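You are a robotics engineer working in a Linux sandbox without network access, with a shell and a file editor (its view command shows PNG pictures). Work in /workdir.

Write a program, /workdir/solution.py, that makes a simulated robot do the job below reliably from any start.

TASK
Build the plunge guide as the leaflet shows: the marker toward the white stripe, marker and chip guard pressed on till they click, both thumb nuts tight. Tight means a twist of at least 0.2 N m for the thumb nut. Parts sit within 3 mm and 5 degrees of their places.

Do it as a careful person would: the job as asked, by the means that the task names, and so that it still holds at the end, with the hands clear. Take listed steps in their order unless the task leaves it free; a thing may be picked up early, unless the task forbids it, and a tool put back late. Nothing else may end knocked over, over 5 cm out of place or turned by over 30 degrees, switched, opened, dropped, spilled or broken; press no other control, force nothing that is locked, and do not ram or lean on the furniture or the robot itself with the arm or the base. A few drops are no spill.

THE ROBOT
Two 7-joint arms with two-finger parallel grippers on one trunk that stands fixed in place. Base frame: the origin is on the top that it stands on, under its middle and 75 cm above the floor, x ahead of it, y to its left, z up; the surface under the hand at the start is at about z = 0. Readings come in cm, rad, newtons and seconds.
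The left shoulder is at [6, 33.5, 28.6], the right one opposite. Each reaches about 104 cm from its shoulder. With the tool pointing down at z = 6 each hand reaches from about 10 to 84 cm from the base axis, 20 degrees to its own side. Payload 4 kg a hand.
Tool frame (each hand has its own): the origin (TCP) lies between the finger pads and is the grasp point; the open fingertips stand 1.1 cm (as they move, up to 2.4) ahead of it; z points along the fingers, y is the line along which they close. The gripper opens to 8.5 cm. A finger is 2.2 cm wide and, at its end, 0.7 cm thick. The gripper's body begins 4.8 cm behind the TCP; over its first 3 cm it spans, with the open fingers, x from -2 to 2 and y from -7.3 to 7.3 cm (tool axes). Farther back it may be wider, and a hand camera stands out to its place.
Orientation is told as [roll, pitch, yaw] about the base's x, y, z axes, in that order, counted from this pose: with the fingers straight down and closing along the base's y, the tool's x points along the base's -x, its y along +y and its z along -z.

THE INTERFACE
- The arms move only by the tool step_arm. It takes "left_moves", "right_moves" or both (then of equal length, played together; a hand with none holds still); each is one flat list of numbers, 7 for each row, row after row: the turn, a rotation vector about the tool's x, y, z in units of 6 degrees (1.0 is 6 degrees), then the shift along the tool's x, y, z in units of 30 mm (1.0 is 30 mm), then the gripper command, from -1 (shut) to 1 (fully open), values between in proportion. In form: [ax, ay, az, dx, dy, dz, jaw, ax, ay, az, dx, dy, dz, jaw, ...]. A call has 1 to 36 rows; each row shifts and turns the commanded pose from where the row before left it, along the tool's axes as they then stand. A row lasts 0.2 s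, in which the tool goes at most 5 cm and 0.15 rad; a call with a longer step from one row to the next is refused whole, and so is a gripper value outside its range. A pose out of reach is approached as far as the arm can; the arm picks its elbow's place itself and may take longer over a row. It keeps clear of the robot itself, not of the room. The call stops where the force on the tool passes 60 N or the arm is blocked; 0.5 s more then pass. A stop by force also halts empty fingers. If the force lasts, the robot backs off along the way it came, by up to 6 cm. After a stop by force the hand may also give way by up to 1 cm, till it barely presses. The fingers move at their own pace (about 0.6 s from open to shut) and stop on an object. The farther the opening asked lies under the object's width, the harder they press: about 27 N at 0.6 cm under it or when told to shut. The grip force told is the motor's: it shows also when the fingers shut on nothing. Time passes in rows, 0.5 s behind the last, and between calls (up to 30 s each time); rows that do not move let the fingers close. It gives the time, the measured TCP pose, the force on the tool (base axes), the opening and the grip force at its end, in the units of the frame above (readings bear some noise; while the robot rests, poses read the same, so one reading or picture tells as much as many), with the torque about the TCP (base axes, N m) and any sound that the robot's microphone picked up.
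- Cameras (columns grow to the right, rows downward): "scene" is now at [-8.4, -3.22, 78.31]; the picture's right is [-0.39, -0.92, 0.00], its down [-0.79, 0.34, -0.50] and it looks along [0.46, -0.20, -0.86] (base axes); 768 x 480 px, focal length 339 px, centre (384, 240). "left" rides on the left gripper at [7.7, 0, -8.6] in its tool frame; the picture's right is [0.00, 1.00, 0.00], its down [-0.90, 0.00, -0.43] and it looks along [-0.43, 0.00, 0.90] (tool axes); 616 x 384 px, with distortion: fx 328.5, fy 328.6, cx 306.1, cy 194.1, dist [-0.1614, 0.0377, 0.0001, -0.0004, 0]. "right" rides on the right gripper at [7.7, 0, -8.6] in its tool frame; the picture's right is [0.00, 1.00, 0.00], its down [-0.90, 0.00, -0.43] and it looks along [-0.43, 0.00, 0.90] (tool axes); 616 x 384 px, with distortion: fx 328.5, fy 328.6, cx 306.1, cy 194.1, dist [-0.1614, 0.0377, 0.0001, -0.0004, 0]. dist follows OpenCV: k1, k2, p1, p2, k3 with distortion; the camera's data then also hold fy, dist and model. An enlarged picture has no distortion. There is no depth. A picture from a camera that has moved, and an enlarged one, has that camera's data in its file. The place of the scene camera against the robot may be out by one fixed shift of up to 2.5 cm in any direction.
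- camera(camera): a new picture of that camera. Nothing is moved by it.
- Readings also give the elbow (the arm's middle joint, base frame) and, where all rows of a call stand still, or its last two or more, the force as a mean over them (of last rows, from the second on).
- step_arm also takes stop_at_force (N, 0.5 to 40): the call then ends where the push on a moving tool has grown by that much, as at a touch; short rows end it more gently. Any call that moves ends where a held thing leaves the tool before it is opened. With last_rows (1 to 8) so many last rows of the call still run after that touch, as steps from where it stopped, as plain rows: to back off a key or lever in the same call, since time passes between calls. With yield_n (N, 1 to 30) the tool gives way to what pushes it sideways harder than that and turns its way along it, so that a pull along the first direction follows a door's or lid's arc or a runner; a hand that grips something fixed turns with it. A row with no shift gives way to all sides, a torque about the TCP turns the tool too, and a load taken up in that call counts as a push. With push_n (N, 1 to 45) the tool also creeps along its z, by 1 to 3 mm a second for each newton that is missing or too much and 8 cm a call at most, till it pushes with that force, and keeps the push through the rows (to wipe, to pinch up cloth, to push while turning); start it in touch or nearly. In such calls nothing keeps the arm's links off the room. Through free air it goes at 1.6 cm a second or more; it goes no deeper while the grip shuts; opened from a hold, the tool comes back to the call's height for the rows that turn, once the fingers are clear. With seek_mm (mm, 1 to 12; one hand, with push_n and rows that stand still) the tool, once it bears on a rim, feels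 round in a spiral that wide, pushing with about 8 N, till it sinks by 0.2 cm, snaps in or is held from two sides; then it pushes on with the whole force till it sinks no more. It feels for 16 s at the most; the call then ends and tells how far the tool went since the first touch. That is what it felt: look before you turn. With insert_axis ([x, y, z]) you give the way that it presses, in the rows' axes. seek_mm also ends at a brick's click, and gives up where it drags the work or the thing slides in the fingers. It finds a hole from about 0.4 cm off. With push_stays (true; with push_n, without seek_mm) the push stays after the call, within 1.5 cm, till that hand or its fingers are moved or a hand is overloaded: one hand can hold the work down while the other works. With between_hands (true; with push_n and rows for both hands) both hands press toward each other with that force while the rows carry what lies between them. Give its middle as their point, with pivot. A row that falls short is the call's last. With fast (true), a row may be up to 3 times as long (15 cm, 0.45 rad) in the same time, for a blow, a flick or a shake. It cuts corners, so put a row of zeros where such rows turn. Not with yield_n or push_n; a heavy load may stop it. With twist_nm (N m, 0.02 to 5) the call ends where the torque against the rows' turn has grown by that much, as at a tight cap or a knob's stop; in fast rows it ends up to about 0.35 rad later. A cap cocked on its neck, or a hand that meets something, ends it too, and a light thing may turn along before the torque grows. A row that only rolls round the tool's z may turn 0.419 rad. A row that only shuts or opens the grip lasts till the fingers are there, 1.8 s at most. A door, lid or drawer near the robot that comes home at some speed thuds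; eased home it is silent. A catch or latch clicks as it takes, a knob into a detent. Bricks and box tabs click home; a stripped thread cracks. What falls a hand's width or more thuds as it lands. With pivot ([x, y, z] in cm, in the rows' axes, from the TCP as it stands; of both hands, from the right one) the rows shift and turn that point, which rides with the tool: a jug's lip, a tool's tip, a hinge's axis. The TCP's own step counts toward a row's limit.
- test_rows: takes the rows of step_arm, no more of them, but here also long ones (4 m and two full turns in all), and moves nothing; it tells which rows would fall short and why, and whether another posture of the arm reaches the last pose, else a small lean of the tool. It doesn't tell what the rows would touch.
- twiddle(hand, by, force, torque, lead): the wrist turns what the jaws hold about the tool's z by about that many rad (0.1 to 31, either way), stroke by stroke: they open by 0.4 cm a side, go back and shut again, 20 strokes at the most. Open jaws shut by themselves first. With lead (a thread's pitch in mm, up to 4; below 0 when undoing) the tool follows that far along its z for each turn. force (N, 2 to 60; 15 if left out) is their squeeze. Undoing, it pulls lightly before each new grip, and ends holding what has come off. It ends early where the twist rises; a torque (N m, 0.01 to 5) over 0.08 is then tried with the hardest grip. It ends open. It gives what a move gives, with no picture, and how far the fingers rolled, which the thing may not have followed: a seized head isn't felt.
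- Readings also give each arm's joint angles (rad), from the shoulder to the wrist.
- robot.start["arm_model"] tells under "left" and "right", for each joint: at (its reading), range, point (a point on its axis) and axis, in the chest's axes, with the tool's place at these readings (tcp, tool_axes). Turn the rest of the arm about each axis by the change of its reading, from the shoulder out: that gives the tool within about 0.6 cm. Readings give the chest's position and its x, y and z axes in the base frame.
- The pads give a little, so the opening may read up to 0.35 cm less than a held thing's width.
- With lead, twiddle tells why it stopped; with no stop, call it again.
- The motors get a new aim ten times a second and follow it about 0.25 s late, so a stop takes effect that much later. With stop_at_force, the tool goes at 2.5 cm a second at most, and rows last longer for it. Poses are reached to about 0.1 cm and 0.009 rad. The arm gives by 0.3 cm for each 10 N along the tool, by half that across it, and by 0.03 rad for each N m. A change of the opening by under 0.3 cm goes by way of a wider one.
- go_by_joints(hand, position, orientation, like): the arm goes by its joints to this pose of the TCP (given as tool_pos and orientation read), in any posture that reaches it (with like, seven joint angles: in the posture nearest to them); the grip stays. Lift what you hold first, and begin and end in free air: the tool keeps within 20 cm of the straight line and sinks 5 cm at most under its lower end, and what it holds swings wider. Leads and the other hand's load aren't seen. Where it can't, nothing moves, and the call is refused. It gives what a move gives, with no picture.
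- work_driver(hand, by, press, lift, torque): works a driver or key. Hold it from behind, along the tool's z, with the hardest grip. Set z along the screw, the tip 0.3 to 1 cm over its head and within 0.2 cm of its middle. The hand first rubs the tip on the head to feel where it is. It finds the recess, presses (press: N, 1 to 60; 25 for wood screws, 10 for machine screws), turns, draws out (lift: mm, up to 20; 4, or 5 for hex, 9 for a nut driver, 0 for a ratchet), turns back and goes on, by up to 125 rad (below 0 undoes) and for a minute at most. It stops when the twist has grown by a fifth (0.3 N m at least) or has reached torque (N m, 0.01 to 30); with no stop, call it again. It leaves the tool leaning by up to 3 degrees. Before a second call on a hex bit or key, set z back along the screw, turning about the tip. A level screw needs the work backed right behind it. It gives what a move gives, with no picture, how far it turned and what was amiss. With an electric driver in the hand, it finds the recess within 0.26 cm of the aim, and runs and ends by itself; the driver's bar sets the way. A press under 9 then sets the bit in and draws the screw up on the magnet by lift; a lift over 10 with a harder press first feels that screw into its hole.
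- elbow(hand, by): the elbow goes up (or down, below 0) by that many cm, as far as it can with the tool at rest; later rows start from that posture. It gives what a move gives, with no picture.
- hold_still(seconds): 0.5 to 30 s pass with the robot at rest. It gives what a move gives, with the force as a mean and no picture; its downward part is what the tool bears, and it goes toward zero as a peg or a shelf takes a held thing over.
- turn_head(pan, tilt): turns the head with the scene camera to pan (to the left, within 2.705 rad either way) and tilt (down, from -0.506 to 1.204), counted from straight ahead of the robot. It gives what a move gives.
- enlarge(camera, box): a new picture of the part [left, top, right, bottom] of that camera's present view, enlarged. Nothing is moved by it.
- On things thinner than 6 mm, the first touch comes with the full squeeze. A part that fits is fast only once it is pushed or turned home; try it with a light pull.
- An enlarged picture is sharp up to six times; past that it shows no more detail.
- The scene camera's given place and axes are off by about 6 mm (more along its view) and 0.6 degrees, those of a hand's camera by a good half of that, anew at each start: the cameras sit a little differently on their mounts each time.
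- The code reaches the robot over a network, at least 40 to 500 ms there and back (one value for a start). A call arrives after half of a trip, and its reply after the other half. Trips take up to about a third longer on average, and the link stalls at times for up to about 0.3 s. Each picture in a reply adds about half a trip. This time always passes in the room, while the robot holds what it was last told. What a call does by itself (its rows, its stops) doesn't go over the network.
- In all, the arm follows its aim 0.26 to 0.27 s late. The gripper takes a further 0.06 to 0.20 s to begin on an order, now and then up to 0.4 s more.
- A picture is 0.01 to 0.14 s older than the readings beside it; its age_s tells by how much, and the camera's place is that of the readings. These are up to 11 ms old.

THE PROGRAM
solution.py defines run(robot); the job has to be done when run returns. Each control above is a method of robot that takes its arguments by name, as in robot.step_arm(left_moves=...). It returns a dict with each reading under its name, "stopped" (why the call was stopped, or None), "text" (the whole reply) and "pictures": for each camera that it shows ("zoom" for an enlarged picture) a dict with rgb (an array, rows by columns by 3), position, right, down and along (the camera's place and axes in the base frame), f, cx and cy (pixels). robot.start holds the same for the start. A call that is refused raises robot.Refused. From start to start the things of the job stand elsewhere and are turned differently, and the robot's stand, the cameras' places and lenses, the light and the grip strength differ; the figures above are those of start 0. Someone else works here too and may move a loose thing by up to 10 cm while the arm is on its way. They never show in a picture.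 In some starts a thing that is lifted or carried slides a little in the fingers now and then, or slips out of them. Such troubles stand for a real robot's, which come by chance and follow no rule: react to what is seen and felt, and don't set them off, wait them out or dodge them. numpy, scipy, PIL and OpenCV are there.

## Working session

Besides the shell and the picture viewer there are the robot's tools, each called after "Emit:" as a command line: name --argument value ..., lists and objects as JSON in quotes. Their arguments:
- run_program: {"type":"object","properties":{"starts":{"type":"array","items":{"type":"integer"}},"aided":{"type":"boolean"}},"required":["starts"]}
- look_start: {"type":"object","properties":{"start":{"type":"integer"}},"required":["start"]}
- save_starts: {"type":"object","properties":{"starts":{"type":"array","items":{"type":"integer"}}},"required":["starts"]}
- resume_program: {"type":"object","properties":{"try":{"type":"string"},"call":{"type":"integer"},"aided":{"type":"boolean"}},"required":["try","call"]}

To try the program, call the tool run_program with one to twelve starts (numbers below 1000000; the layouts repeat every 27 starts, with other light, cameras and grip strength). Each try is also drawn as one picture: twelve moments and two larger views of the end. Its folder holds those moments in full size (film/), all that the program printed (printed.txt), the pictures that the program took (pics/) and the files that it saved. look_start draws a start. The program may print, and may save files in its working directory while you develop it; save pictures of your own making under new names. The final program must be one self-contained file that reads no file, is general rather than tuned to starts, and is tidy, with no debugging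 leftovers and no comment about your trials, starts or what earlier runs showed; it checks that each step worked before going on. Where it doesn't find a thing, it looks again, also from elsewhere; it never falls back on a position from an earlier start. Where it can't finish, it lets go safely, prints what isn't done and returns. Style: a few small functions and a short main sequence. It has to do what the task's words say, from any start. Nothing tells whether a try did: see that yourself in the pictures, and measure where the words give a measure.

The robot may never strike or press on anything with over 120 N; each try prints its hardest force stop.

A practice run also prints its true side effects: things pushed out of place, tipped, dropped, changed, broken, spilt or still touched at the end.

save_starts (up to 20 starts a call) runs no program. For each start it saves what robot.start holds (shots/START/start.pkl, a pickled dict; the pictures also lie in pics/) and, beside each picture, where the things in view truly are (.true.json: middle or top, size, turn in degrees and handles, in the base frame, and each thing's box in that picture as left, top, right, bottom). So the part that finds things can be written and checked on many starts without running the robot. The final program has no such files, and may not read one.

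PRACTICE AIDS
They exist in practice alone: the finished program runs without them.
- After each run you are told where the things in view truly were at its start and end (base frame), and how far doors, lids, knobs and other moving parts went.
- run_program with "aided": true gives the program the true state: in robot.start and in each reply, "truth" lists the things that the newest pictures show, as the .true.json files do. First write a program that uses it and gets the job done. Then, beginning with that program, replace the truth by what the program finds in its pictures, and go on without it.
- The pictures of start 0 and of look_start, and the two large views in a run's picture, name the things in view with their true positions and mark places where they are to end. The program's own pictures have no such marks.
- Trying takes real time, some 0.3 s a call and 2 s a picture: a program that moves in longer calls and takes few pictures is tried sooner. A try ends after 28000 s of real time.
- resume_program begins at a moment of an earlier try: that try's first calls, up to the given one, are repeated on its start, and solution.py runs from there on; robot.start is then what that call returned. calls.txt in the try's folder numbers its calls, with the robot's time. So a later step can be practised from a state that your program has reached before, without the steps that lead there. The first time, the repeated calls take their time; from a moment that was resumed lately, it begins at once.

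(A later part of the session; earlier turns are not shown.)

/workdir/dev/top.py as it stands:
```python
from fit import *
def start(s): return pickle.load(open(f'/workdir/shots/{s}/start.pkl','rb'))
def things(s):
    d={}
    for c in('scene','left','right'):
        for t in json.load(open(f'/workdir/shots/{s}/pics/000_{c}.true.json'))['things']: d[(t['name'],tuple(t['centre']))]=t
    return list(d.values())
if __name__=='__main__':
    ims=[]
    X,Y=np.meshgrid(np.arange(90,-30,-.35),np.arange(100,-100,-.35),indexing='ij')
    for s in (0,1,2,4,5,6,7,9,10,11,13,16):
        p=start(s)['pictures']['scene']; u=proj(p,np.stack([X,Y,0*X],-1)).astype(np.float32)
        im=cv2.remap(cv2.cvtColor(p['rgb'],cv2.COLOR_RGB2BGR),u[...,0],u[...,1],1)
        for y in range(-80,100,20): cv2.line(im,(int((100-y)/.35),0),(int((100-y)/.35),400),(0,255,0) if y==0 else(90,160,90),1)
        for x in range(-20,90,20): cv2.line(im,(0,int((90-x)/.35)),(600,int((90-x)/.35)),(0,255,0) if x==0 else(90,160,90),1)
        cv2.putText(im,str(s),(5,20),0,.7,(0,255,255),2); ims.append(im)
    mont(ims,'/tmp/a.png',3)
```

View /tmp/a.png

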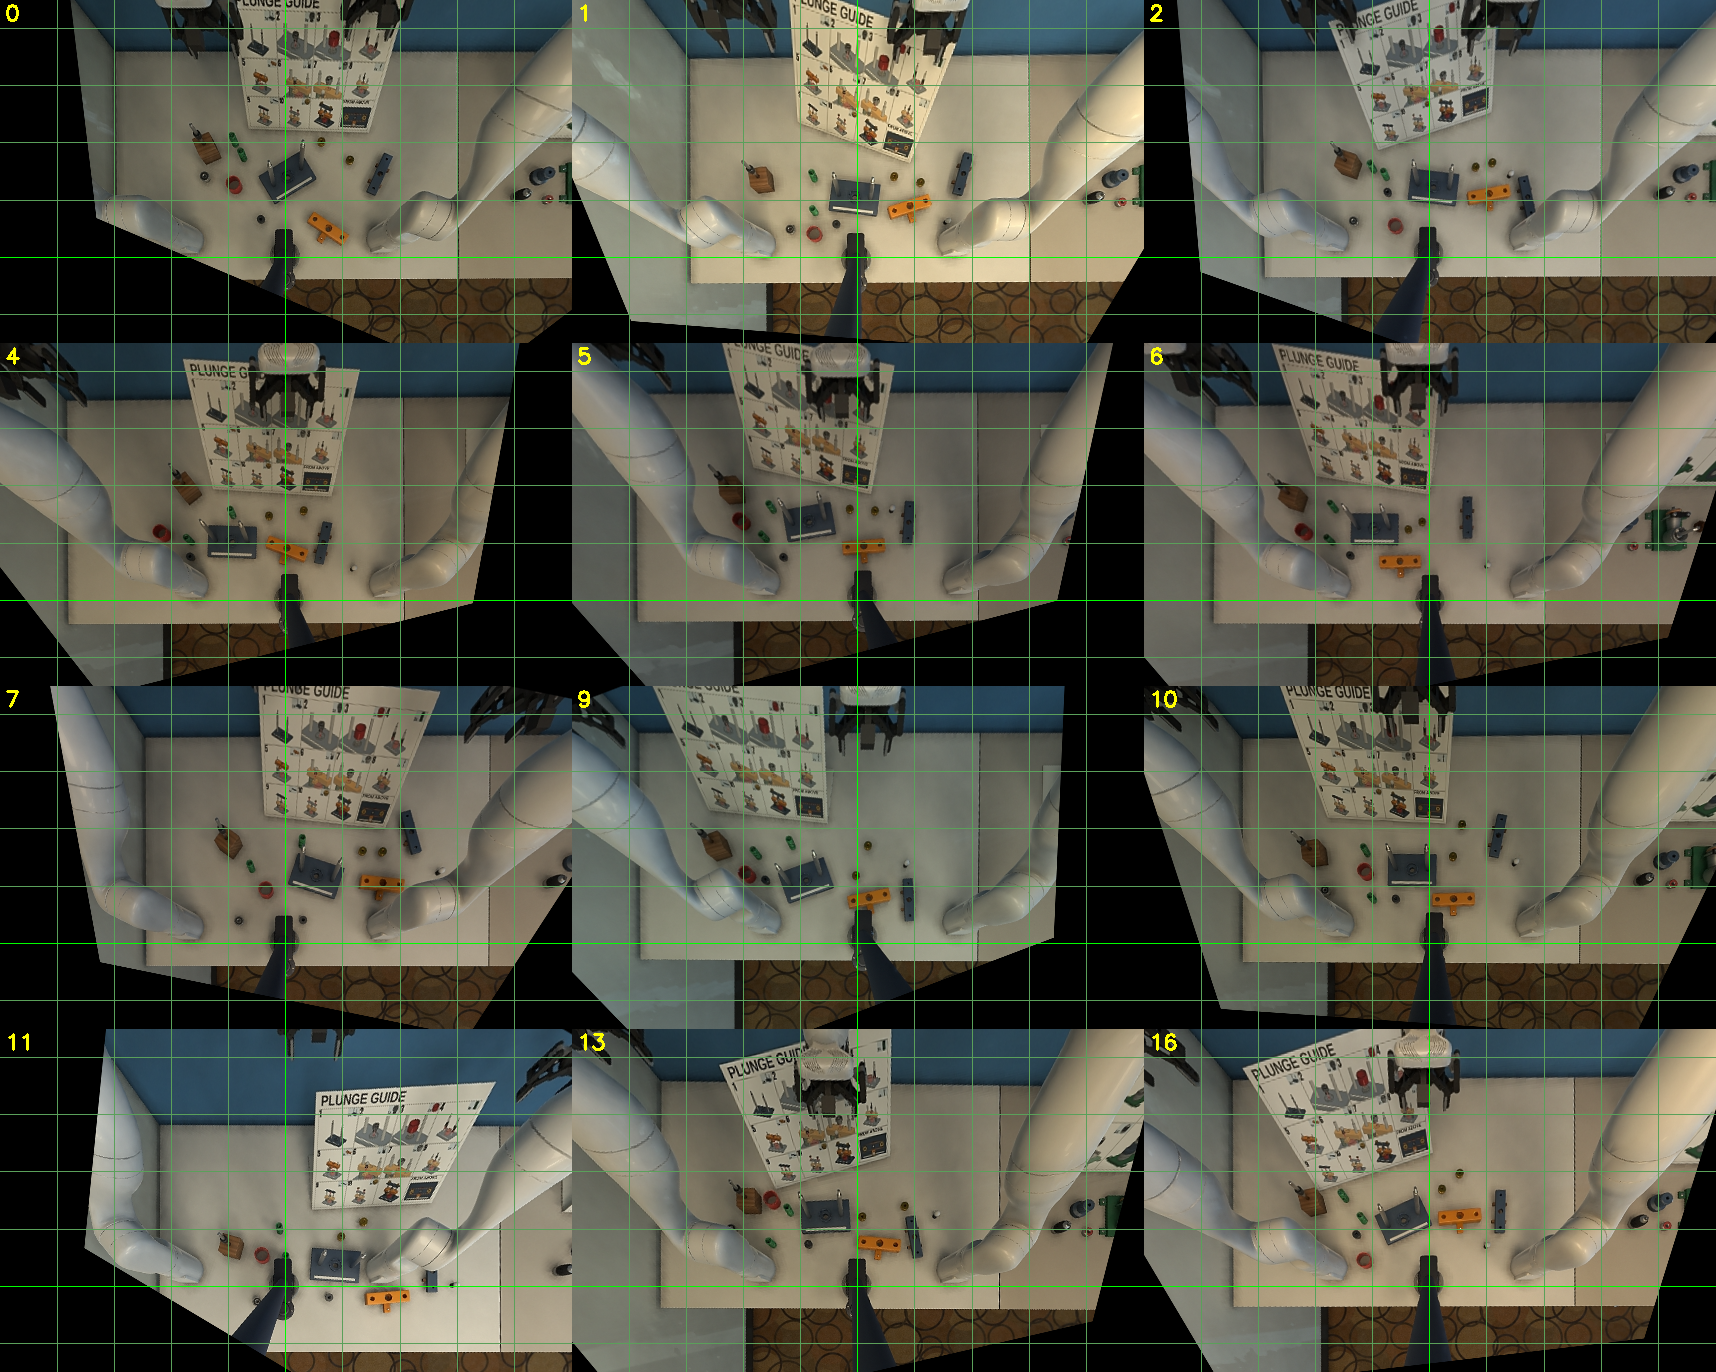

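```bash
mkdir -p /workdir/src; cd /workdir/src; cat > a_geometry.py <<'E'
"""Builds the plunge guide of the leaflet.

Lengths are in cm, poses are 4 x 4 matrices in the base frame. Every part is
found by fitting a model of its edges to the hand cameras' pictures.
"""
from dataclasses import dataclass, field
from itertools import product

import cv2
import numpy as np
from numpy.linalg import inv, norm
from scipy.spatial.transform import Rotation


class Trouble(Exception):
    """A step didn't work."""


# ---------------------------------------------------------------- geometry

def pose(x=0.0, y=0.0, z=0.0, yaw=0.0, pitch=0.0, roll=0.0):
    (cy, cp, cr), (sy, sp, sr) = np.cos([yaw, pitch, roll]), np.sin([yaw, pitch, roll])
    return np.array([[cy * cp, cy * sp * sr - sy * cr, cy * sp * cr + sy * sr, x],
                     [sy * cp, sy * sp * sr + cy * cr, sy * sp * cr - cy * sr, y],
                     [-sp, cp * sr, cp * cr, z], [0, 0, 0, 1]])


def apply(frame, points):
    return np.asarray(points, float) @ frame[:3, :3].T + frame[:3, 3]


def raised(frame, by):
    return pose(z=by) @ frame


def yaw_of(frame):
    return np.arctan2(frame[1, 0], frame[0, 0])


def turn_between(a, b):
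    return Rotation.from_matrix(a[:3, :3].T @ b[:3, :3]).as_rotvec()


def apart(a, b):
    return norm(a[:3, 3] - b[:3, 3])


def unit(v):
    return v / np.maximum(norm(v, axis=-1, keepdims=True), 1e-9)


def block(hx, hy, z0, z1, x=0.0, y=0.0, radius=0.0):
    """An upright solid: a frame at its middle, its half sizes and the radius laid round them."""
    return pose(x, y, (z0 + z1) / 2), np.array([hx, hy, (z1 - z0) / 2, radius])


def drum(radius, z0, z1, x=0.0, y=0.0):
    return block(0, 0, z0, z1, x, y, radius)


def rod(a, b, radius):
    d = np.subtract(b, a)
    frame = pose(*a, yaw=np.arctan2(d[1], d[0]), pitch=np.arctan2(np.hypot(d[0], d[1]), d[2]))
    return moved(frame, [drum(radius, 0, norm(d))])[0]


def moved(frame, solids):
    return [(frame @ at, size) for at, size in solids]


def distance(points, solids):
    """How far each point lies outside the nearest solid."""
    frames, sizes = (np.array(column) for column in zip(*solids))
    local = np.abs((points - frames[:, None, :3, 3]) @ frames[:, :3, :3]) - sizes[:, None, :3]
    flat = norm(np.maximum(local[..., :2], 0), axis=-1) + np.minimum(local[..., :2].max(-1), 0)
    both = np.stack([flat - sizes[:, 3:], local[..., 2]], -1)
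    return (norm(np.maximum(both, 0), axis=-1) + np.minimum(both.max(-1), 0)).min(0)


# An edge model has a row for each point: place, direction and the signed radius
# of a round surface about it, whose outline is what the camera sees (0 for a sharp edge).

def ring(radius, z, x=0.0, y=0.0, wire=0.0, count=36):
    a = np.linspace(0, 2 * np.pi, count, endpoint=False)
    c, s, o = np.cos(a), np.sin(a), np.ones(count)
    return np.c_[x + radius * c, y + radius * s, z * o, -s, c, 0 * o, wire * o]


def line(a, b, count=12, wire=0.0):
    d = np.subtract(b, a)
    places = a + (np.arange(count)[:, None] + 0.5) / count * d
    return np.c_[places, np.tile(unit(d), (count, 1)), np.full(count, wire)]


def flanks(radius, z0, z1, x=0.0, y=0.0, count=6):
    return np.vstack([line((x, y, z0), (x, y, z1), count, wire) for wire in (radius, -radius)])


def outline(x0, x1, y0, y1, z, wire=0.0, spacing=0.6):
    corners = np.array([(x0, y0, z), (x1, y0, z), (x1, y1, z), (x0, y1, z)])
    return np.vstack([line(a, b, max(4, int(norm(b - a) / spacing)), wire)
                      for a, b in zip(corners, np.roll(corners, -1, 0))])


E
cat > b_parts.py <<'E'
# ---------------------------------------------------------------- the parts

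@dataclass
class Kind:
    """A kind of part, in a frame under its middle."""
    edges: list
    solids: list
    colour: str
    width: float = 0.0      # between the fingers
    tips: float = 0.0       # how high on it the fingertips end
    turns: tuple = ()       # the turns in which it looks the same; none given for a round part

    def __post_init__(self):
        self.edges = np.vstack(self.edges)
        self.height = max(at[2, 3] + size[2] for at, size in self.solids)


PLATE, SHOULDER, POST_TOP, POSTS = 1.8, 15.0, 17.2, (-5.5, 5.5)
CARRIAGE_SEAT, PIN_Y = 7.3, -4.1

KINDS = {
    "base": Kind(
        [outline(-7, 7, -4.91, -4.11, PLATE + 0.01, spacing=0.35), ring(1.0, PLATE, count=20)]
        + [ring(0.3, POST_TOP, x, count=20) for x in POSTS] + [flanks(0.7, 8, 14.7, x) for x in POSTS],
        [block(8.5, 5.5, 0, PLATE)] + [drum(0.7, 0, SHOULDER, x) for x in POSTS]
        + [drum(0.4, SHOULDER, POST_TOP, x) for x in POSTS], "slate", turns=(0,)),
    "drill bush": Kind(
        [ring(1.3, 2.8), ring(0.585, 2.8, count=24), flanks(1.35, 1.5, 2.7), flanks(0.89, 0.1, 1.3, count=3)],
        [drum(1.35, 1.4, 2.8), drum(0.89, 0, 1.4)], "grey", 2.7, 1.95),
    "chip guard": Kind(
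        [ring(2.43, 3.4, count=48), ring(2.24, 3.4, count=48), flanks(2.45, 0.1, 3.3), ring(2.44, 0)],
        [drum(2.45, 0, 3.4)], "red", 4.9, 1.2),
    "spring": Kind(
        [ring(0.95, 5.33, wire=0.18), ring(0.95, 5.33, wire=-0.18), flanks(1.11, 0.2, 5.2, count=14)],
        [drum(1.14, 0, 5.3)], "green", 2.3, 4.1),
    "carriage": Kind(
        [ring(1.31, 3), outline(-7.15, 7.15, -1.75, 1.75, 2.85, wire=0.15)] + [ring(0.87, 3, x) for x in POSTS]
        + [outline(-7.25, 7.25, -1.85, 1.85, 0.05, spacing=1.5), outline(-1.1, 1.1, -5.3, -1.9, 0.95)],
        [block(7.3, 1.9, 0, 3), block(1.1, 1.7, 0, 1, y=-3.6)], "orange", 3.8, 1.25, (0,)),
    "marker": Kind(
        [ring(0, 2.4, wire=0.95, count=48), flanks(0.8, 0.1, 1.3), ring(0.79, 0.02, count=20)],
        [drum(0.8, 0, 1.3), drum(0.65, 1.7, 3.1), drum(0.2, 3.1, 3.35)], "grey", 1.9, 1.1),
    "bearing": Kind(
        [ring(1.55, 2.4), ring(1.28, 2.4), ring(0.79, 2.4, count=24), ring(0.634, 2.4, count=20),
         flanks(1.6, 1.3, 2.3, count=4)],
        [drum(1.6, 1.2, 2.4), drum(1.2, 0, 1.2)], "grey", 3.2, 1.4),
    "stand": Kind([outline(-3, 3, -3, 3, 6), outline(-3, 3, -3, 3, 0, spacing=1.2)],
                  [block(3, 3, 0, 6)], "wood", turns=tuple(np.arange(4) * np.pi / 2)),
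    "spindle": Kind(
        [ring(1.03, 10.3), flanks(1.05, 9.2, 10.2), ring(1.03, 9.1), ring(0.47, 14.4, count=18),
         flanks(0.48, 10.6, 14.2), flanks(0.4, 1.0, 9.0, count=16)],
        [drum(0.4, 0, 9.1), drum(1.05, 9.1, 10.3), drum(0.48, 10.3, 14.4)], "grey", 0.95, 11.9),
    "bridge": Kind(
        [ring(0.96, 1.2), outline(-7.2, 7.2, -1.6, 1.6, 1.1, wire=0.1),
         outline(-7.27, 7.27, -1.67, 1.67, 0.03, spacing=1.5)] + [ring(0.48, 1.2, x, count=24) for x in POSTS],
        [block(7.3, 1.7, 0, 1.2)], "slate", 3.4, -0.3, (0, np.pi)),
    "thumb nut": Kind(
        [ring(1.3, 1.8, count=48), ring(0.51, 1.8, count=24), flanks(1.35, 0.7, 1.7, count=4)],
        [drum(1.35, 0.6, 1.8), drum(0.9, 0, 0.6)], "brass", 2.7, 0.45),
}


@dataclass(eq=False)
class Part:
    """A part, its place in the base's frame, and how far above that it meets what it goes on."""
    name: str
    seat: tuple = None
    entry: float = 0.0
    at: np.ndarray = None
    done: bool = False

    @property
    def kind(self):
        return KINDS[self.name]


def parts_in_order():
    return [Part("drill bush", (0, 0, PLATE - 1.4), 1.8), Part("chip guard", (0, 0, PLATE), 1.4),
            *(Part("spring", (x, 0, PLATE), POST_TOP - PLATE) for x in POSTS),
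            Part("carriage", (0, 0, CARRIAGE_SEAT), POST_TOP - CARRIAGE_SEAT),
            Part("marker", (0, PIN_Y, CARRIAGE_SEAT + 1), 0.9),
            Part("bearing", (0, 0, CARRIAGE_SEAT + 1.8), 1.2),
            Part("spindle", (0, 0, CARRIAGE_SEAT + 4.2 - 9.1), 9.1),
            Part("bridge", (0, 0, SHOULDER), POST_TOP - SHOULDER),
            *(Part("thumb nut", (x, 0, SHOULDER + 1.2), 1.0) for x in POSTS)]


E
cat > d_body.py <<'E'
# ---------------------------------------------------------------- the robot's body

UPPER_ARM, FOREARM, WRIST = 42.08, 31.43, 30.95
JOINT_LIMITS = np.array([2.95, 2.1, 2.95, 2.49, 2.95, 1.99, 2.95])
DOWN = pose(pitch=np.pi)
CAMERA = np.array([[0, -0.903, -0.43, 7.7], [1, 0, 0, 0], [0, -0.43, 0.903, -8.6], [0, 0, 0, 1]])
MAST = [drum(5.2, 0, 9), block(10, 2.8, 8, 12, x=-1), rod((0, 0, 9), (-16, 0, 72), 2.3), drum(10, 70, 90, x=-15)]


def shoulder(sign):
    return np.array([6.0, 33.0 * sign, 28.58])


def joints_for(sign, tool):
    """The elbow-up posture (swing, lift, elbow and three wrist angles) for a tool pose, or None."""
    w = apply(tool, (0, 0, -WRIST)) - shoulder(sign)
    bend = (w @ w - UPPER_ARM ** 2 - FOREARM ** 2) / (2 * UPPER_ARM * FOREARM)
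    if abs(bend) > 0.97:
        return None
    swing, elbow = np.arctan2(w[1], w[0]), np.arccos(bend)
    lift = np.arctan2(np.hypot(w[0], w[1]), w[2]) - np.arctan2(FOREARM * np.sin(elbow), UPPER_ARM + FOREARM * bend)
    m = pose(yaw=swing, pitch=lift + elbow)[:3, :3].T @ tool[:3, :3] * (-1, -1, 1)
    q = np.array([swing, lift, 0, elbow, np.arctan2(m[1, 2], m[0, 2]), np.arccos(np.clip(m[2, 2], -1, 1)),
                  np.arctan2(m[2, 1], -m[2, 0])])
    return q if np.all(np.abs(q) < JOINT_LIMITS) else None


def arm_frames(sign, q):
    """The elbow's, the wrist's and the tool's frame in a posture."""
    elbow = pose(*shoulder(sign), q[0], q[1]) @ pose(z=UPPER_ARM, yaw=q[2], pitch=q[3])
    wrist = elbow @ pose(z=FOREARM, yaw=q[4], pitch=q[5])
    return elbow, wrist, wrist @ pose(z=WRIST, yaw=q[6] + np.pi)


def tip_reach(opening):
    """How far the fingertips stand ahead of the tool's origin."""
    return min(2.4, np.sqrt(5.75 ** 2 - (opening / 2 - 0.55) ** 2) - 3.3)


def hand_balls(opening):
    """The hand as balls (x, y, z, radius) in the tool's frame."""
    tip, half = tip_reach(opening), opening / 2
    finger = [(x, half + r, tip - back, r) for x in (-0.7, 0, 0.7)
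              for back, r in ((0.4, 0.4), (1.1, 0.45), (2, 0.55), (3, 0.6))]
    finger += [(x, *np.add((half + 1.3, tip - 4.7), t * np.array([4.2 + 0.2 * half - half, -3.3 - tip])), 1.25)
               for x in (-0.7, 0.7) for t in (0, 0.33, 0.66, 1)]
    finger += [(0, 2, -6.8, 2), (0, 3.5, -8.3, 2), (-4.3, 0.6, -9.4, 1.25), (-4.3, 0.6, -11, 1.25), (5.3, 2.8, -17.8, 2.4)]
    middle = [(0, 0, -6.8, 2), (8.2, 0, -9.8, 1.9), (6, 0, -11, 1), (5.5, 0, -17.8, 2.4), (0, 0, -12, 4.1)]
    middle += [(0, 0, -back, 4.4 + back / 60) for back in (15, 19, 23, 27, 31)]
    return np.vstack([finger, np.multiply(finger, (1, -1, 1, 1)), middle])


def arm_balls(sign, q, balls):
    """The hand's balls, the forearm and the top of the upper arm in the base frame."""
    elbow, wrist, tool = arm_frames(sign, q)
    links = np.vstack([np.linspace(wrist[:3, 3], elbow[:3, 3], 7), np.linspace(elbow[:3, 3], shoulder(sign), 7)[1:4]])
    return np.vstack([np.c_[apply(tool, balls[:, :3]), balls[:, 3]], np.c_[links, np.full(len(links), 5.5)]])


def arm_solids(sign, q):
    elbow, wrist, tool = (frame[:3, 3] for frame in arm_frames(sign, q))
    return [rod(shoulder(sign), elbow, 6), rod(elbow, wrist, 6), rod(wrist, tool, 6), rod((wrist + tool) / 2, tool, 10)]


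def clearance(sign, tools, balls, solids):
    """The least room that the arm has at these tool poses; below zero where it can't be there."""
    postures = [joints_for(sign, tool) for tool in tools]
    if any(q is None for q in postures) or np.abs(np.diff(postures, axis=0)).max(initial=0) > 1.5:
        return -9.0
    body = np.vstack([arm_balls(sign, q, balls) for q in postures])
    return (distance(body[:, :3], solids) - body[:, 3]).min()


E
cat > ../dev/reach.py <<'E'
import sys,time; sys.path.insert(0,'/workdir/dev')
from top import things
for f in('a_geometry','b_parts','d_body'): exec(open(f'/workdir/src/{f}.py').read())
NM={'plunge guide base':'base','green spring':'spring','guide carriage':'carriage','flanged bearing':'bearing','drill spindle':'spindle','guide bridge':'bridge','tracking marker':'marker','spindle stand':'stand'}
def tpose(t):
    n=NM.get(t['name'],t['name']); T=pose(*t['centre'][:2],t['foot_top_z'][0],np.radians(t['yaw']))
    return n,(T@pose(y=1.7) if n=='carriage' else T)
def grasp(kind,yaw,tilt):
    z=kind.tips+.9*np.cos(tilt)+1.1*abs(np.sin(tilt))
    return pose(z=z,yaw=yaw)@DOWN@pose(pitch=tilt)@pose(z=.9-tip_reach(kind.width))
if __name__=='__main__':
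  for s in range(17):
    W=[tpose(t) for t in things(s)]; base=dict(W)['base']; out=[]
    fixed=MAST+[drum(4.8,0,16,6,33*k) for k in(1,-1)]+[drum(6,16,34,6,33*k) for k in(1,-1)]+[block(200,200,-9,0)]
    lf=dict(W)['leaflet']; fixed+=moved(lf@pose(y=-9.65,roll=-.47),[block(21,.3,0,29.7)])
    for n,T in W:
        if n not in KINDS or n in('base','stand'): continue
        k=KINDS[n]; sol=fixed+[x for m,U in W if m in KINDS and U is not T for x in moved(U,KINDS[m].solids)]
        r=[]
        for sign in(1,-1):
            so=sol+arm_solids(-sign,joints_for(-sign,pose(42,-36*sign,48,np.pi)@DOWN))
            for tilt in (0,10,20,30,40,50):
                c=max(clearance(sign,[raised(T@grasp(k,y,np.radians(tl)),h) for h in(0,3,7)],hand_balls(k.width+1.2),so) for y in((0,np.pi) if k.turns else np.arange(24)*np.pi/12) for tl in {tilt,-tilt})
                if c>.2: r.append(tilt); break
            else: r.append('-')
        out.append(f'{n.split()[-1]} {r[0]}/{r[1]}')
    print(s,'; '.join(out),flush=True)
E
cd ../dev; time python3 reach.py
```

```text
0 bush 0/0; spring 0/0; spring 0/0; carriage 0/20; bearing 10/0; spindle 0/10; bridge 0/10; guard 10/0; nut 0/0; nut 0/0
1 bush 0/0; spring 0/0; spring 10/0; carriage 0/20; bearing 30/10; spindle 0/10; bridge 10/10; guard 20/0; marker 30/40; nut 0/0; nut 0/10
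2 bush 10/0; spring 0/0; spring 0/0; carriage 0/-; bearing 40/20; spindle 0/10; bridge 10/30; guard 10/0; marker 0/10; nut 0/0; nut 0/0
3 bush 10/0; spring 10/0; spring 0/0; carriage 0/0; spindle 0/30; bridge 0/10; guard 20/0; marker 20/40; nut 0/0; nut 0/0
4 bush 30/20; spring 0/0; spring 20/0; carriage 0/0; spindle 0/30; bridge 0/0; guard 10/20; marker 10/30; nut 0/0; nut 0/0
5 bush 30/10; spring 0/10; spring 20/0; carriage 0/0; spindle 0/30; bridge 0/0; guard 10/10; marker 0/0; nut 0/0; nut 0/0
6 bush 30/10; spring 0/10; spring 20/0; carriage 10/0; spindle 0/40; bridge 0/0; guard 10/20; marker 0/20; nut 0/0; nut 0/0
7 bush 0/0; spring 0/0; spring 0/0; carriage 0/50; bearing 20/0; spindle 0/0; bridge -/0; guard 0/0; marker 30/0; nut 0/0; nut 0/0
8 bush 10/0; spring 20/0; spring 0/0; carriage 0/10; bearing 30/10; spindle 0/10; bridge 0/0; guard 20/0; marker 0/0; nut 0/0; nut 0/0
9 bush 30/10; spring 0/0; spring 10/10; carriage 20/-; spindle 0/40; bridge 0/20; guard 20/10; marker 0/0; nut 0/0; nut 0/0
10 bush 10/0; spring 0/0; spring 20/0; carriage 0/0; bearing 30/10; spindle 0/20; bridge 0/0; guard 10/0; marker 0/10; nut 0/0; nut 0/0
11 bush 0/10; spring -/-; spring 0/0; carriage -/-; bearing 0/10; spindle 10/0; bridge -/40; guard 0/0; marker -/0; nut 0/20; nut 0/20
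12 bush 10/0; spring 0/0; spring 0/0; carriage 0/10; bearing 20/0; spindle 0/20; bridge 0/20; guard 20/0; marker 10/20; nut 0/0; nut 0/0
13 bush 20/0; spring 10/0; spring 30/20; carriage 0/0; bearing 20/20; spindle 0/10; bridge 0/20; guard 10/0; marker 0/10; nut 0/0; nut 0/0
14 bush 10/0; spring 0/0; spring 10/0; carriage 0/-; bearing 40/20; spindle 0/10; bridge 0/30; guard 30/10; marker 10/20; nut 0/0; nut 0/0
15 bush 20/0; spring 10/0; spring 20/0; carriage 10/-; bearing 30/10; spindle 0/30; bridge 0/20; guard 20/0; marker 0/10; nut 0/0; nut 0/0
16 bush 30/0; spring 10/0; spring 10/10; carriage 0/0; spindle 0/20; bridge 0/10; guard 30/10; marker 0/20; nut 0/0; nut 0/0
real	0m20.937s
user	0m20.408s
sys	0m0.249s
```

```bash
cd /workdir; ls; ls src dev runs; wc -l src/* dev/*.py; cat src/a_geometry.py
```

```text
dev
mont.py
pics
runs
shots
solution.py
src
start0
dev:
e1.py
e2.py
e3.py
e4.py
fit.py
k1.py
kin.py
lib0.py
m1.py
m2.py
m3.py
m4.py
m5.py
m6.py
reach.py
show.py
top.py
x6.npy

runs:
001_start0
004_start1
005_start1
006_start1
007_start1
007_start28

src:
a_geometry.py
b_parts.py
d_body.py
  104 src/a_geometry.py
   87 src/b_parts.py
   73 src/d_body.py
   18 dev/e1.py
   25 dev/e2.py
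   31 dev/e3.py
   14 dev/e4.py
   69 dev/fit.py
   11 dev/k1.py
    5 dev/kin.py
   80 dev/lib0.py
    9 dev/m1.py
   34 dev/m2.py
   16 dev/m3.py
   16 dev/m4.py
   37 dev/m5.py
   23 dev/m6.py
   27 dev/reach.py
   10 dev/show.py
   17 dev/top.py
  706 total
"""Builds the plunge guide of the leaflet.

Lengths are in cm, poses are 4 x 4 matrices in the base frame. Every part is
found by fitting a model of its edges to the hand cameras' pictures.
"""
from dataclasses import dataclass, field
from itertools import product

import cv2
import numpy as np
from numpy.linalg import inv, norm
from scipy.spatial.transform import Rotation


class Trouble(Exception):
    """A step didn't work."""


# ---------------------------------------------------------------- geometry

def pose(x=0.0, y=0.0, z=0.0, yaw=0.0, pitch=0.0, roll=0.0):
    (cy, cp, cr), (sy, sp, sr) = np.cos([yaw, pitch, roll]), np.sin([yaw, pitch, roll])
    return np.array([[cy * cp, cy * sp * sr - sy * cr, cy * sp * cr + sy * sr, x],
                     [sy * cp, sy * sp * sr + cy * cr, sy * sp * cr - cy * sr, y],
                     [-sp, cp * sr, cp * cr, z], [0, 0, 0, 1]])


def apply(frame, points):
    return np.asarray(points, float) @ frame[:3, :3].T + frame[:3, 3]


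def raised(frame, by):
    return pose(z=by) @ frame


def yaw_of(frame):
    return np.arctan2(frame[1, 0], frame[0, 0])


def turn_between(a, b):
    return Rotation.from_matrix(a[:3, :3].T @ b[:3, :3]).as_rotvec()


def apart(a, b):
    return norm(a[:3, 3] - b[:3, 3])


def unit(v):
    return v / np.maximum(norm(v, axis=-1, keepdims=True), 1e-9)


def block(hx, hy, z0, z1, x=0.0, y=0.0, radius=0.0):
    """An upright solid: a frame at its middle, its half sizes and the radius laid round them."""
    return pose(x, y, (z0 + z1) / 2), np.array([hx, hy, (z1 - z0) / 2, radius])


def drum(radius, z0, z1, x=0.0, y=0.0):
    return block(0, 0, z0, z1, x, y, radius)


def rod(a, b, radius):
    d = np.subtract(b, a)
    frame = pose(*a, yaw=np.arctan2(d[1], d[0]), pitch=np.arctan2(np.hypot(d[0], d[1]), d[2]))
    return moved(frame, [drum(radius, 0, norm(d))])[0]


def moved(frame, solids):
    return [(frame @ at, size) for at, size in solids]


def distance(points, solids):
    """How far each point lies outside the nearest solid."""
    frames, sizes = (np.array(column) for column in zip(*solids))
    local = np.abs((points - frames[:, None, :3, 3]) @ frames[:, :3, :3]) - sizes[:, None, :3]
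    flat = norm(np.maximum(local[..., :2], 0), axis=-1) + np.minimum(local[..., :2].max(-1), 0)
    both = np.stack([flat - sizes[:, 3:], local[..., 2]], -1)
    return (norm(np.maximum(both, 0), axis=-1) + np.minimum(both.max(-1), 0)).min(0)


# An edge model has a row for each point: place, direction and the signed radius
# of a round surface about it, whose outline is what the camera sees (0 for a sharp edge).

def ring(radius, z, x=0.0, y=0.0, wire=0.0, count=36):
    a = np.linspace(0, 2 * np.pi, count, endpoint=False)
    c, s, o = np.cos(a), np.sin(a), np.ones(count)
    return np.c_[x + radius * c, y + radius * s, z * o, -s, c, 0 * o, wire * o]


def line(a, b, count=12, wire=0.0):
    d = np.subtract(b, a)
    places = a + (np.arange(count)[:, None] + 0.5) / count * d
    return np.c_[places, np.tile(unit(d), (count, 1)), np.full(count, wire)]


def flanks(radius, z0, z1, x=0.0, y=0.0, count=6):
    return np.vstack([line((x, y, z0), (x, y, z1), count, wire) for wire in (radius, -radius)])


def outline(x0, x1, y0, y1, z, wire=0.0, spacing=0.6):
    corners = np.array([(x0, y0, z), (x1, y0, z), (x1, y1, z), (x0, y1, z)])
    return np.vstack([line(a, b, max(4, int(norm(b - a) / spacing)), wire)
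                      for a, b in zip(corners, np.roll(corners, -1, 0))])
```

```bash
cd /workdir; cat src/b_parts.py; cat src/d_body.py
```

```text
# ---------------------------------------------------------------- the parts

@dataclass
class Kind:
    """A kind of part, in a frame under its middle."""
    edges: list
    solids: list
    colour: str
    width: float = 0.0      # between the fingers
    tips: float = 0.0       # how high on it the fingertips end
    turns: tuple = ()       # the turns in which it looks the same; none given for a round part

    def __post_init__(self):
        self.edges = np.vstack(self.edges)
        self.height = max(at[2, 3] + size[2] for at, size in self.solids)


PLATE, SHOULDER, POST_TOP, POSTS = 1.8, 15.0, 17.2, (-5.5, 5.5)
CARRIAGE_SEAT, PIN_Y = 7.3, -4.1

KINDS = {
    "base": Kind(
        [outline(-7, 7, -4.91, -4.11, PLATE + 0.01, spacing=0.35), ring(1.0, PLATE, count=20)]
        + [ring(0.3, POST_TOP, x, count=20) for x in POSTS] + [flanks(0.7, 8, 14.7, x) for x in POSTS],
        [block(8.5, 5.5, 0, PLATE)] + [drum(0.7, 0, SHOULDER, x) for x in POSTS]
        + [drum(0.4, SHOULDER, POST_TOP, x) for x in POSTS], "slate", turns=(0,)),
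    "drill bush": Kind(
        [ring(1.3, 2.8), ring(0.585, 2.8, count=24), flanks(1.35, 1.5, 2.7), flanks(0.89, 0.1, 1.3, count=3)],
        [drum(1.35, 1.4, 2.8), drum(0.89, 0, 1.4)], "grey", 2.7, 1.95),
    "chip guard": Kind(
        [ring(2.43, 3.4, count=48), ring(2.24, 3.4, count=48), flanks(2.45, 0.1, 3.3), ring(2.44, 0)],
        [drum(2.45, 0, 3.4)], "red", 4.9, 1.2),
    "spring": Kind(
        [ring(0.95, 5.33, wire=0.18), ring(0.95, 5.33, wire=-0.18), flanks(1.11, 0.2, 5.2, count=14)],
        [drum(1.14, 0, 5.3)], "green", 2.3, 4.1),
    "carriage": Kind(
        [ring(1.31, 3), outline(-7.15, 7.15, -1.75, 1.75, 2.85, wire=0.15)] + [ring(0.87, 3, x) for x in POSTS]
        + [outline(-7.25, 7.25, -1.85, 1.85, 0.05, spacing=1.5), outline(-1.1, 1.1, -5.3, -1.9, 0.95)],
        [block(7.3, 1.9, 0, 3), block(1.1, 1.7, 0, 1, y=-3.6)], "orange", 3.8, 1.25, (0,)),
    "marker": Kind(
        [ring(0, 2.4, wire=0.95, count=48), flanks(0.8, 0.1, 1.3), ring(0.79, 0.02, count=20)],
        [drum(0.8, 0, 1.3), drum(0.65, 1.7, 3.1), drum(0.2, 3.1, 3.35)], "grey", 1.9, 1.1),
    "bearing": Kind(
        [ring(1.55, 2.4), ring(1.28, 2.4), ring(0.79, 2.4, count=24), ring(0.634, 2.4, count=20),
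         flanks(1.6, 1.3, 2.3, count=4)],
        [drum(1.6, 1.2, 2.4), drum(1.2, 0, 1.2)], "grey", 3.2, 1.4),
    "stand": Kind([outline(-3, 3, -3, 3, 6), outline(-3, 3, -3, 3, 0, spacing=1.2)],
                  [block(3, 3, 0, 6)], "wood", turns=tuple(np.arange(4) * np.pi / 2)),
    "spindle": Kind(
        [ring(1.03, 10.3), flanks(1.05, 9.2, 10.2), ring(1.03, 9.1), ring(0.47, 14.4, count=18),
         flanks(0.48, 10.6, 14.2), flanks(0.4, 1.0, 9.0, count=16)],
        [drum(0.4, 0, 9.1), drum(1.05, 9.1, 10.3), drum(0.48, 10.3, 14.4)], "grey", 0.95, 11.9),
    "bridge": Kind(
        [ring(0.96, 1.2), outline(-7.2, 7.2, -1.6, 1.6, 1.1, wire=0.1),
         outline(-7.27, 7.27, -1.67, 1.67, 0.03, spacing=1.5)] + [ring(0.48, 1.2, x, count=24) for x in POSTS],
        [block(7.3, 1.7, 0, 1.2)], "slate", 3.4, -0.3, (0, np.pi)),
    "thumb nut": Kind(
        [ring(1.3, 1.8, count=48), ring(0.51, 1.8, count=24), flanks(1.35, 0.7, 1.7, count=4)],
        [drum(1.35, 0.6, 1.8), drum(0.9, 0, 0.6)], "brass", 2.7, 0.45),
}


@dataclass(eq=False)
class Part:
    """A part, its place in the base's frame, and how far above that it meets what it goes on."""
    name: str
    seat: tuple = None
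    entry: float = 0.0
    at: np.ndarray = None
    done: bool = False

    @property
    def kind(self):
        return KINDS[self.name]


def parts_in_order():
    return [Part("drill bush", (0, 0, PLATE - 1.4), 1.8), Part("chip guard", (0, 0, PLATE), 1.4),
            *(Part("spring", (x, 0, PLATE), POST_TOP - PLATE) for x in POSTS),
            Part("carriage", (0, 0, CARRIAGE_SEAT), POST_TOP - CARRIAGE_SEAT),
            Part("marker", (0, PIN_Y, CARRIAGE_SEAT + 1), 0.9),
            Part("bearing", (0, 0, CARRIAGE_SEAT + 1.8), 1.2),
            Part("spindle", (0, 0, CARRIAGE_SEAT + 4.2 - 9.1), 9.1),
            Part("bridge", (0, 0, SHOULDER), POST_TOP - SHOULDER),
            *(Part("thumb nut", (x, 0, SHOULDER + 1.2), 1.0) for x in POSTS)]


# ---------------------------------------------------------------- the robot's body

UPPER_ARM, FOREARM, WRIST = 42.08, 31.43, 30.95
JOINT_LIMITS = np.array([2.95, 2.1, 2.95, 2.49, 2.95, 1.99, 2.95])
DOWN = pose(pitch=np.pi)
CAMERA = np.array([[0, -0.903, -0.43, 7.7], [1, 0, 0, 0], [0, -0.43, 0.903, -8.6], [0, 0, 0, 1]])
MAST = [drum(5.2, 0, 9), block(10, 2.8, 8, 12, x=-1), rod((0, 0, 9), (-16, 0, 72), 2.3), drum(10, 70, 90, x=-15)]


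def shoulder(sign):
    return np.array([6.0, 33.0 * sign, 28.58])


def joints_for(sign, tool):
    """The elbow-up posture (swing, lift, elbow and three wrist angles) for a tool pose, or None."""
    w = apply(tool, (0, 0, -WRIST)) - shoulder(sign)
    bend = (w @ w - UPPER_ARM ** 2 - FOREARM ** 2) / (2 * UPPER_ARM * FOREARM)
    if abs(bend) > 0.97:
        return None
    swing, elbow = np.arctan2(w[1], w[0]), np.arccos(bend)
    lift = np.arctan2(np.hypot(w[0], w[1]), w[2]) - np.arctan2(FOREARM * np.sin(elbow), UPPER_ARM + FOREARM * bend)
    m = pose(yaw=swing, pitch=lift + elbow)[:3, :3].T @ tool[:3, :3] * (-1, -1, 1)
    q = np.array([swing, lift, 0, elbow, np.arctan2(m[1, 2], m[0, 2]), np.arccos(np.clip(m[2, 2], -1, 1)),
                  np.arctan2(m[2, 1], -m[2, 0])])
    return q if np.all(np.abs(q) < JOINT_LIMITS) else None


def arm_frames(sign, q):
    """The elbow's, the wrist's and the tool's frame in a posture."""
    elbow = pose(*shoulder(sign), q[0], q[1]) @ pose(z=UPPER_ARM, yaw=q[2], pitch=q[3])
    wrist = elbow @ pose(z=FOREARM, yaw=q[4], pitch=q[5])
    return elbow, wrist, wrist @ pose(z=WRIST, yaw=q[6] + np.pi)


def tip_reach(opening):
    """How far the fingertips stand ahead of the tool's origin."""
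    return min(2.4, np.sqrt(5.75 ** 2 - (opening / 2 - 0.55) ** 2) - 3.3)


def hand_balls(opening):
    """The hand as balls (x, y, z, radius) in the tool's frame."""
    tip, half = tip_reach(opening), opening / 2
    finger = [(x, half + r, tip - back, r) for x in (-0.7, 0, 0.7)
              for back, r in ((0.4, 0.4), (1.1, 0.45), (2, 0.55), (3, 0.6))]
    finger += [(x, *np.add((half + 1.3, tip - 4.7), t * np.array([4.2 + 0.2 * half - half, -3.3 - tip])), 1.25)
               for x in (-0.7, 0.7) for t in (0, 0.33, 0.66, 1)]
    finger += [(0, 2, -6.8, 2), (0, 3.5, -8.3, 2), (-4.3, 0.6, -9.4, 1.25), (-4.3, 0.6, -11, 1.25), (5.3, 2.8, -17.8, 2.4)]
    middle = [(0, 0, -6.8, 2), (8.2, 0, -9.8, 1.9), (6, 0, -11, 1), (5.5, 0, -17.8, 2.4), (0, 0, -12, 4.1)]
    middle += [(0, 0, -back, 4.4 + back / 60) for back in (15, 19, 23, 27, 31)]
    return np.vstack([finger, np.multiply(finger, (1, -1, 1, 1)), middle])


def arm_balls(sign, q, balls):
    """The hand's balls, the forearm and the top of the upper arm in the base frame."""
    elbow, wrist, tool = arm_frames(sign, q)
    links = np.vstack([np.linspace(wrist[:3, 3], elbow[:3, 3], 7), np.linspace(elbow[:3, 3], shoulder(sign), 7)[1:4]])
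    return np.vstack([np.c_[apply(tool, balls[:, :3]), balls[:, 3]], np.c_[links, np.full(len(links), 5.5)]])


def arm_solids(sign, q):
    elbow, wrist, tool = (frame[:3, 3] for frame in arm_frames(sign, q))
    return [rod(shoulder(sign), elbow, 6), rod(elbow, wrist, 6), rod(wrist, tool, 6), rod((wrist + tool) / 2, tool, 10)]


def clearance(sign, tools, balls, solids):
    """The least room that the arm has at these tool poses; below zero where it can't be there."""
    postures = [joints_for(sign, tool) for tool in tools]
    if any(q is None for q in postures) or np.abs(np.diff(postures, axis=0)).max(initial=0) > 1.5:
        return -9.0
    body = np.vstack([arm_balls(sign, q, balls) for q in postures])
    return (distance(body[:, :3], solids) - body[:, 3]).min()
```

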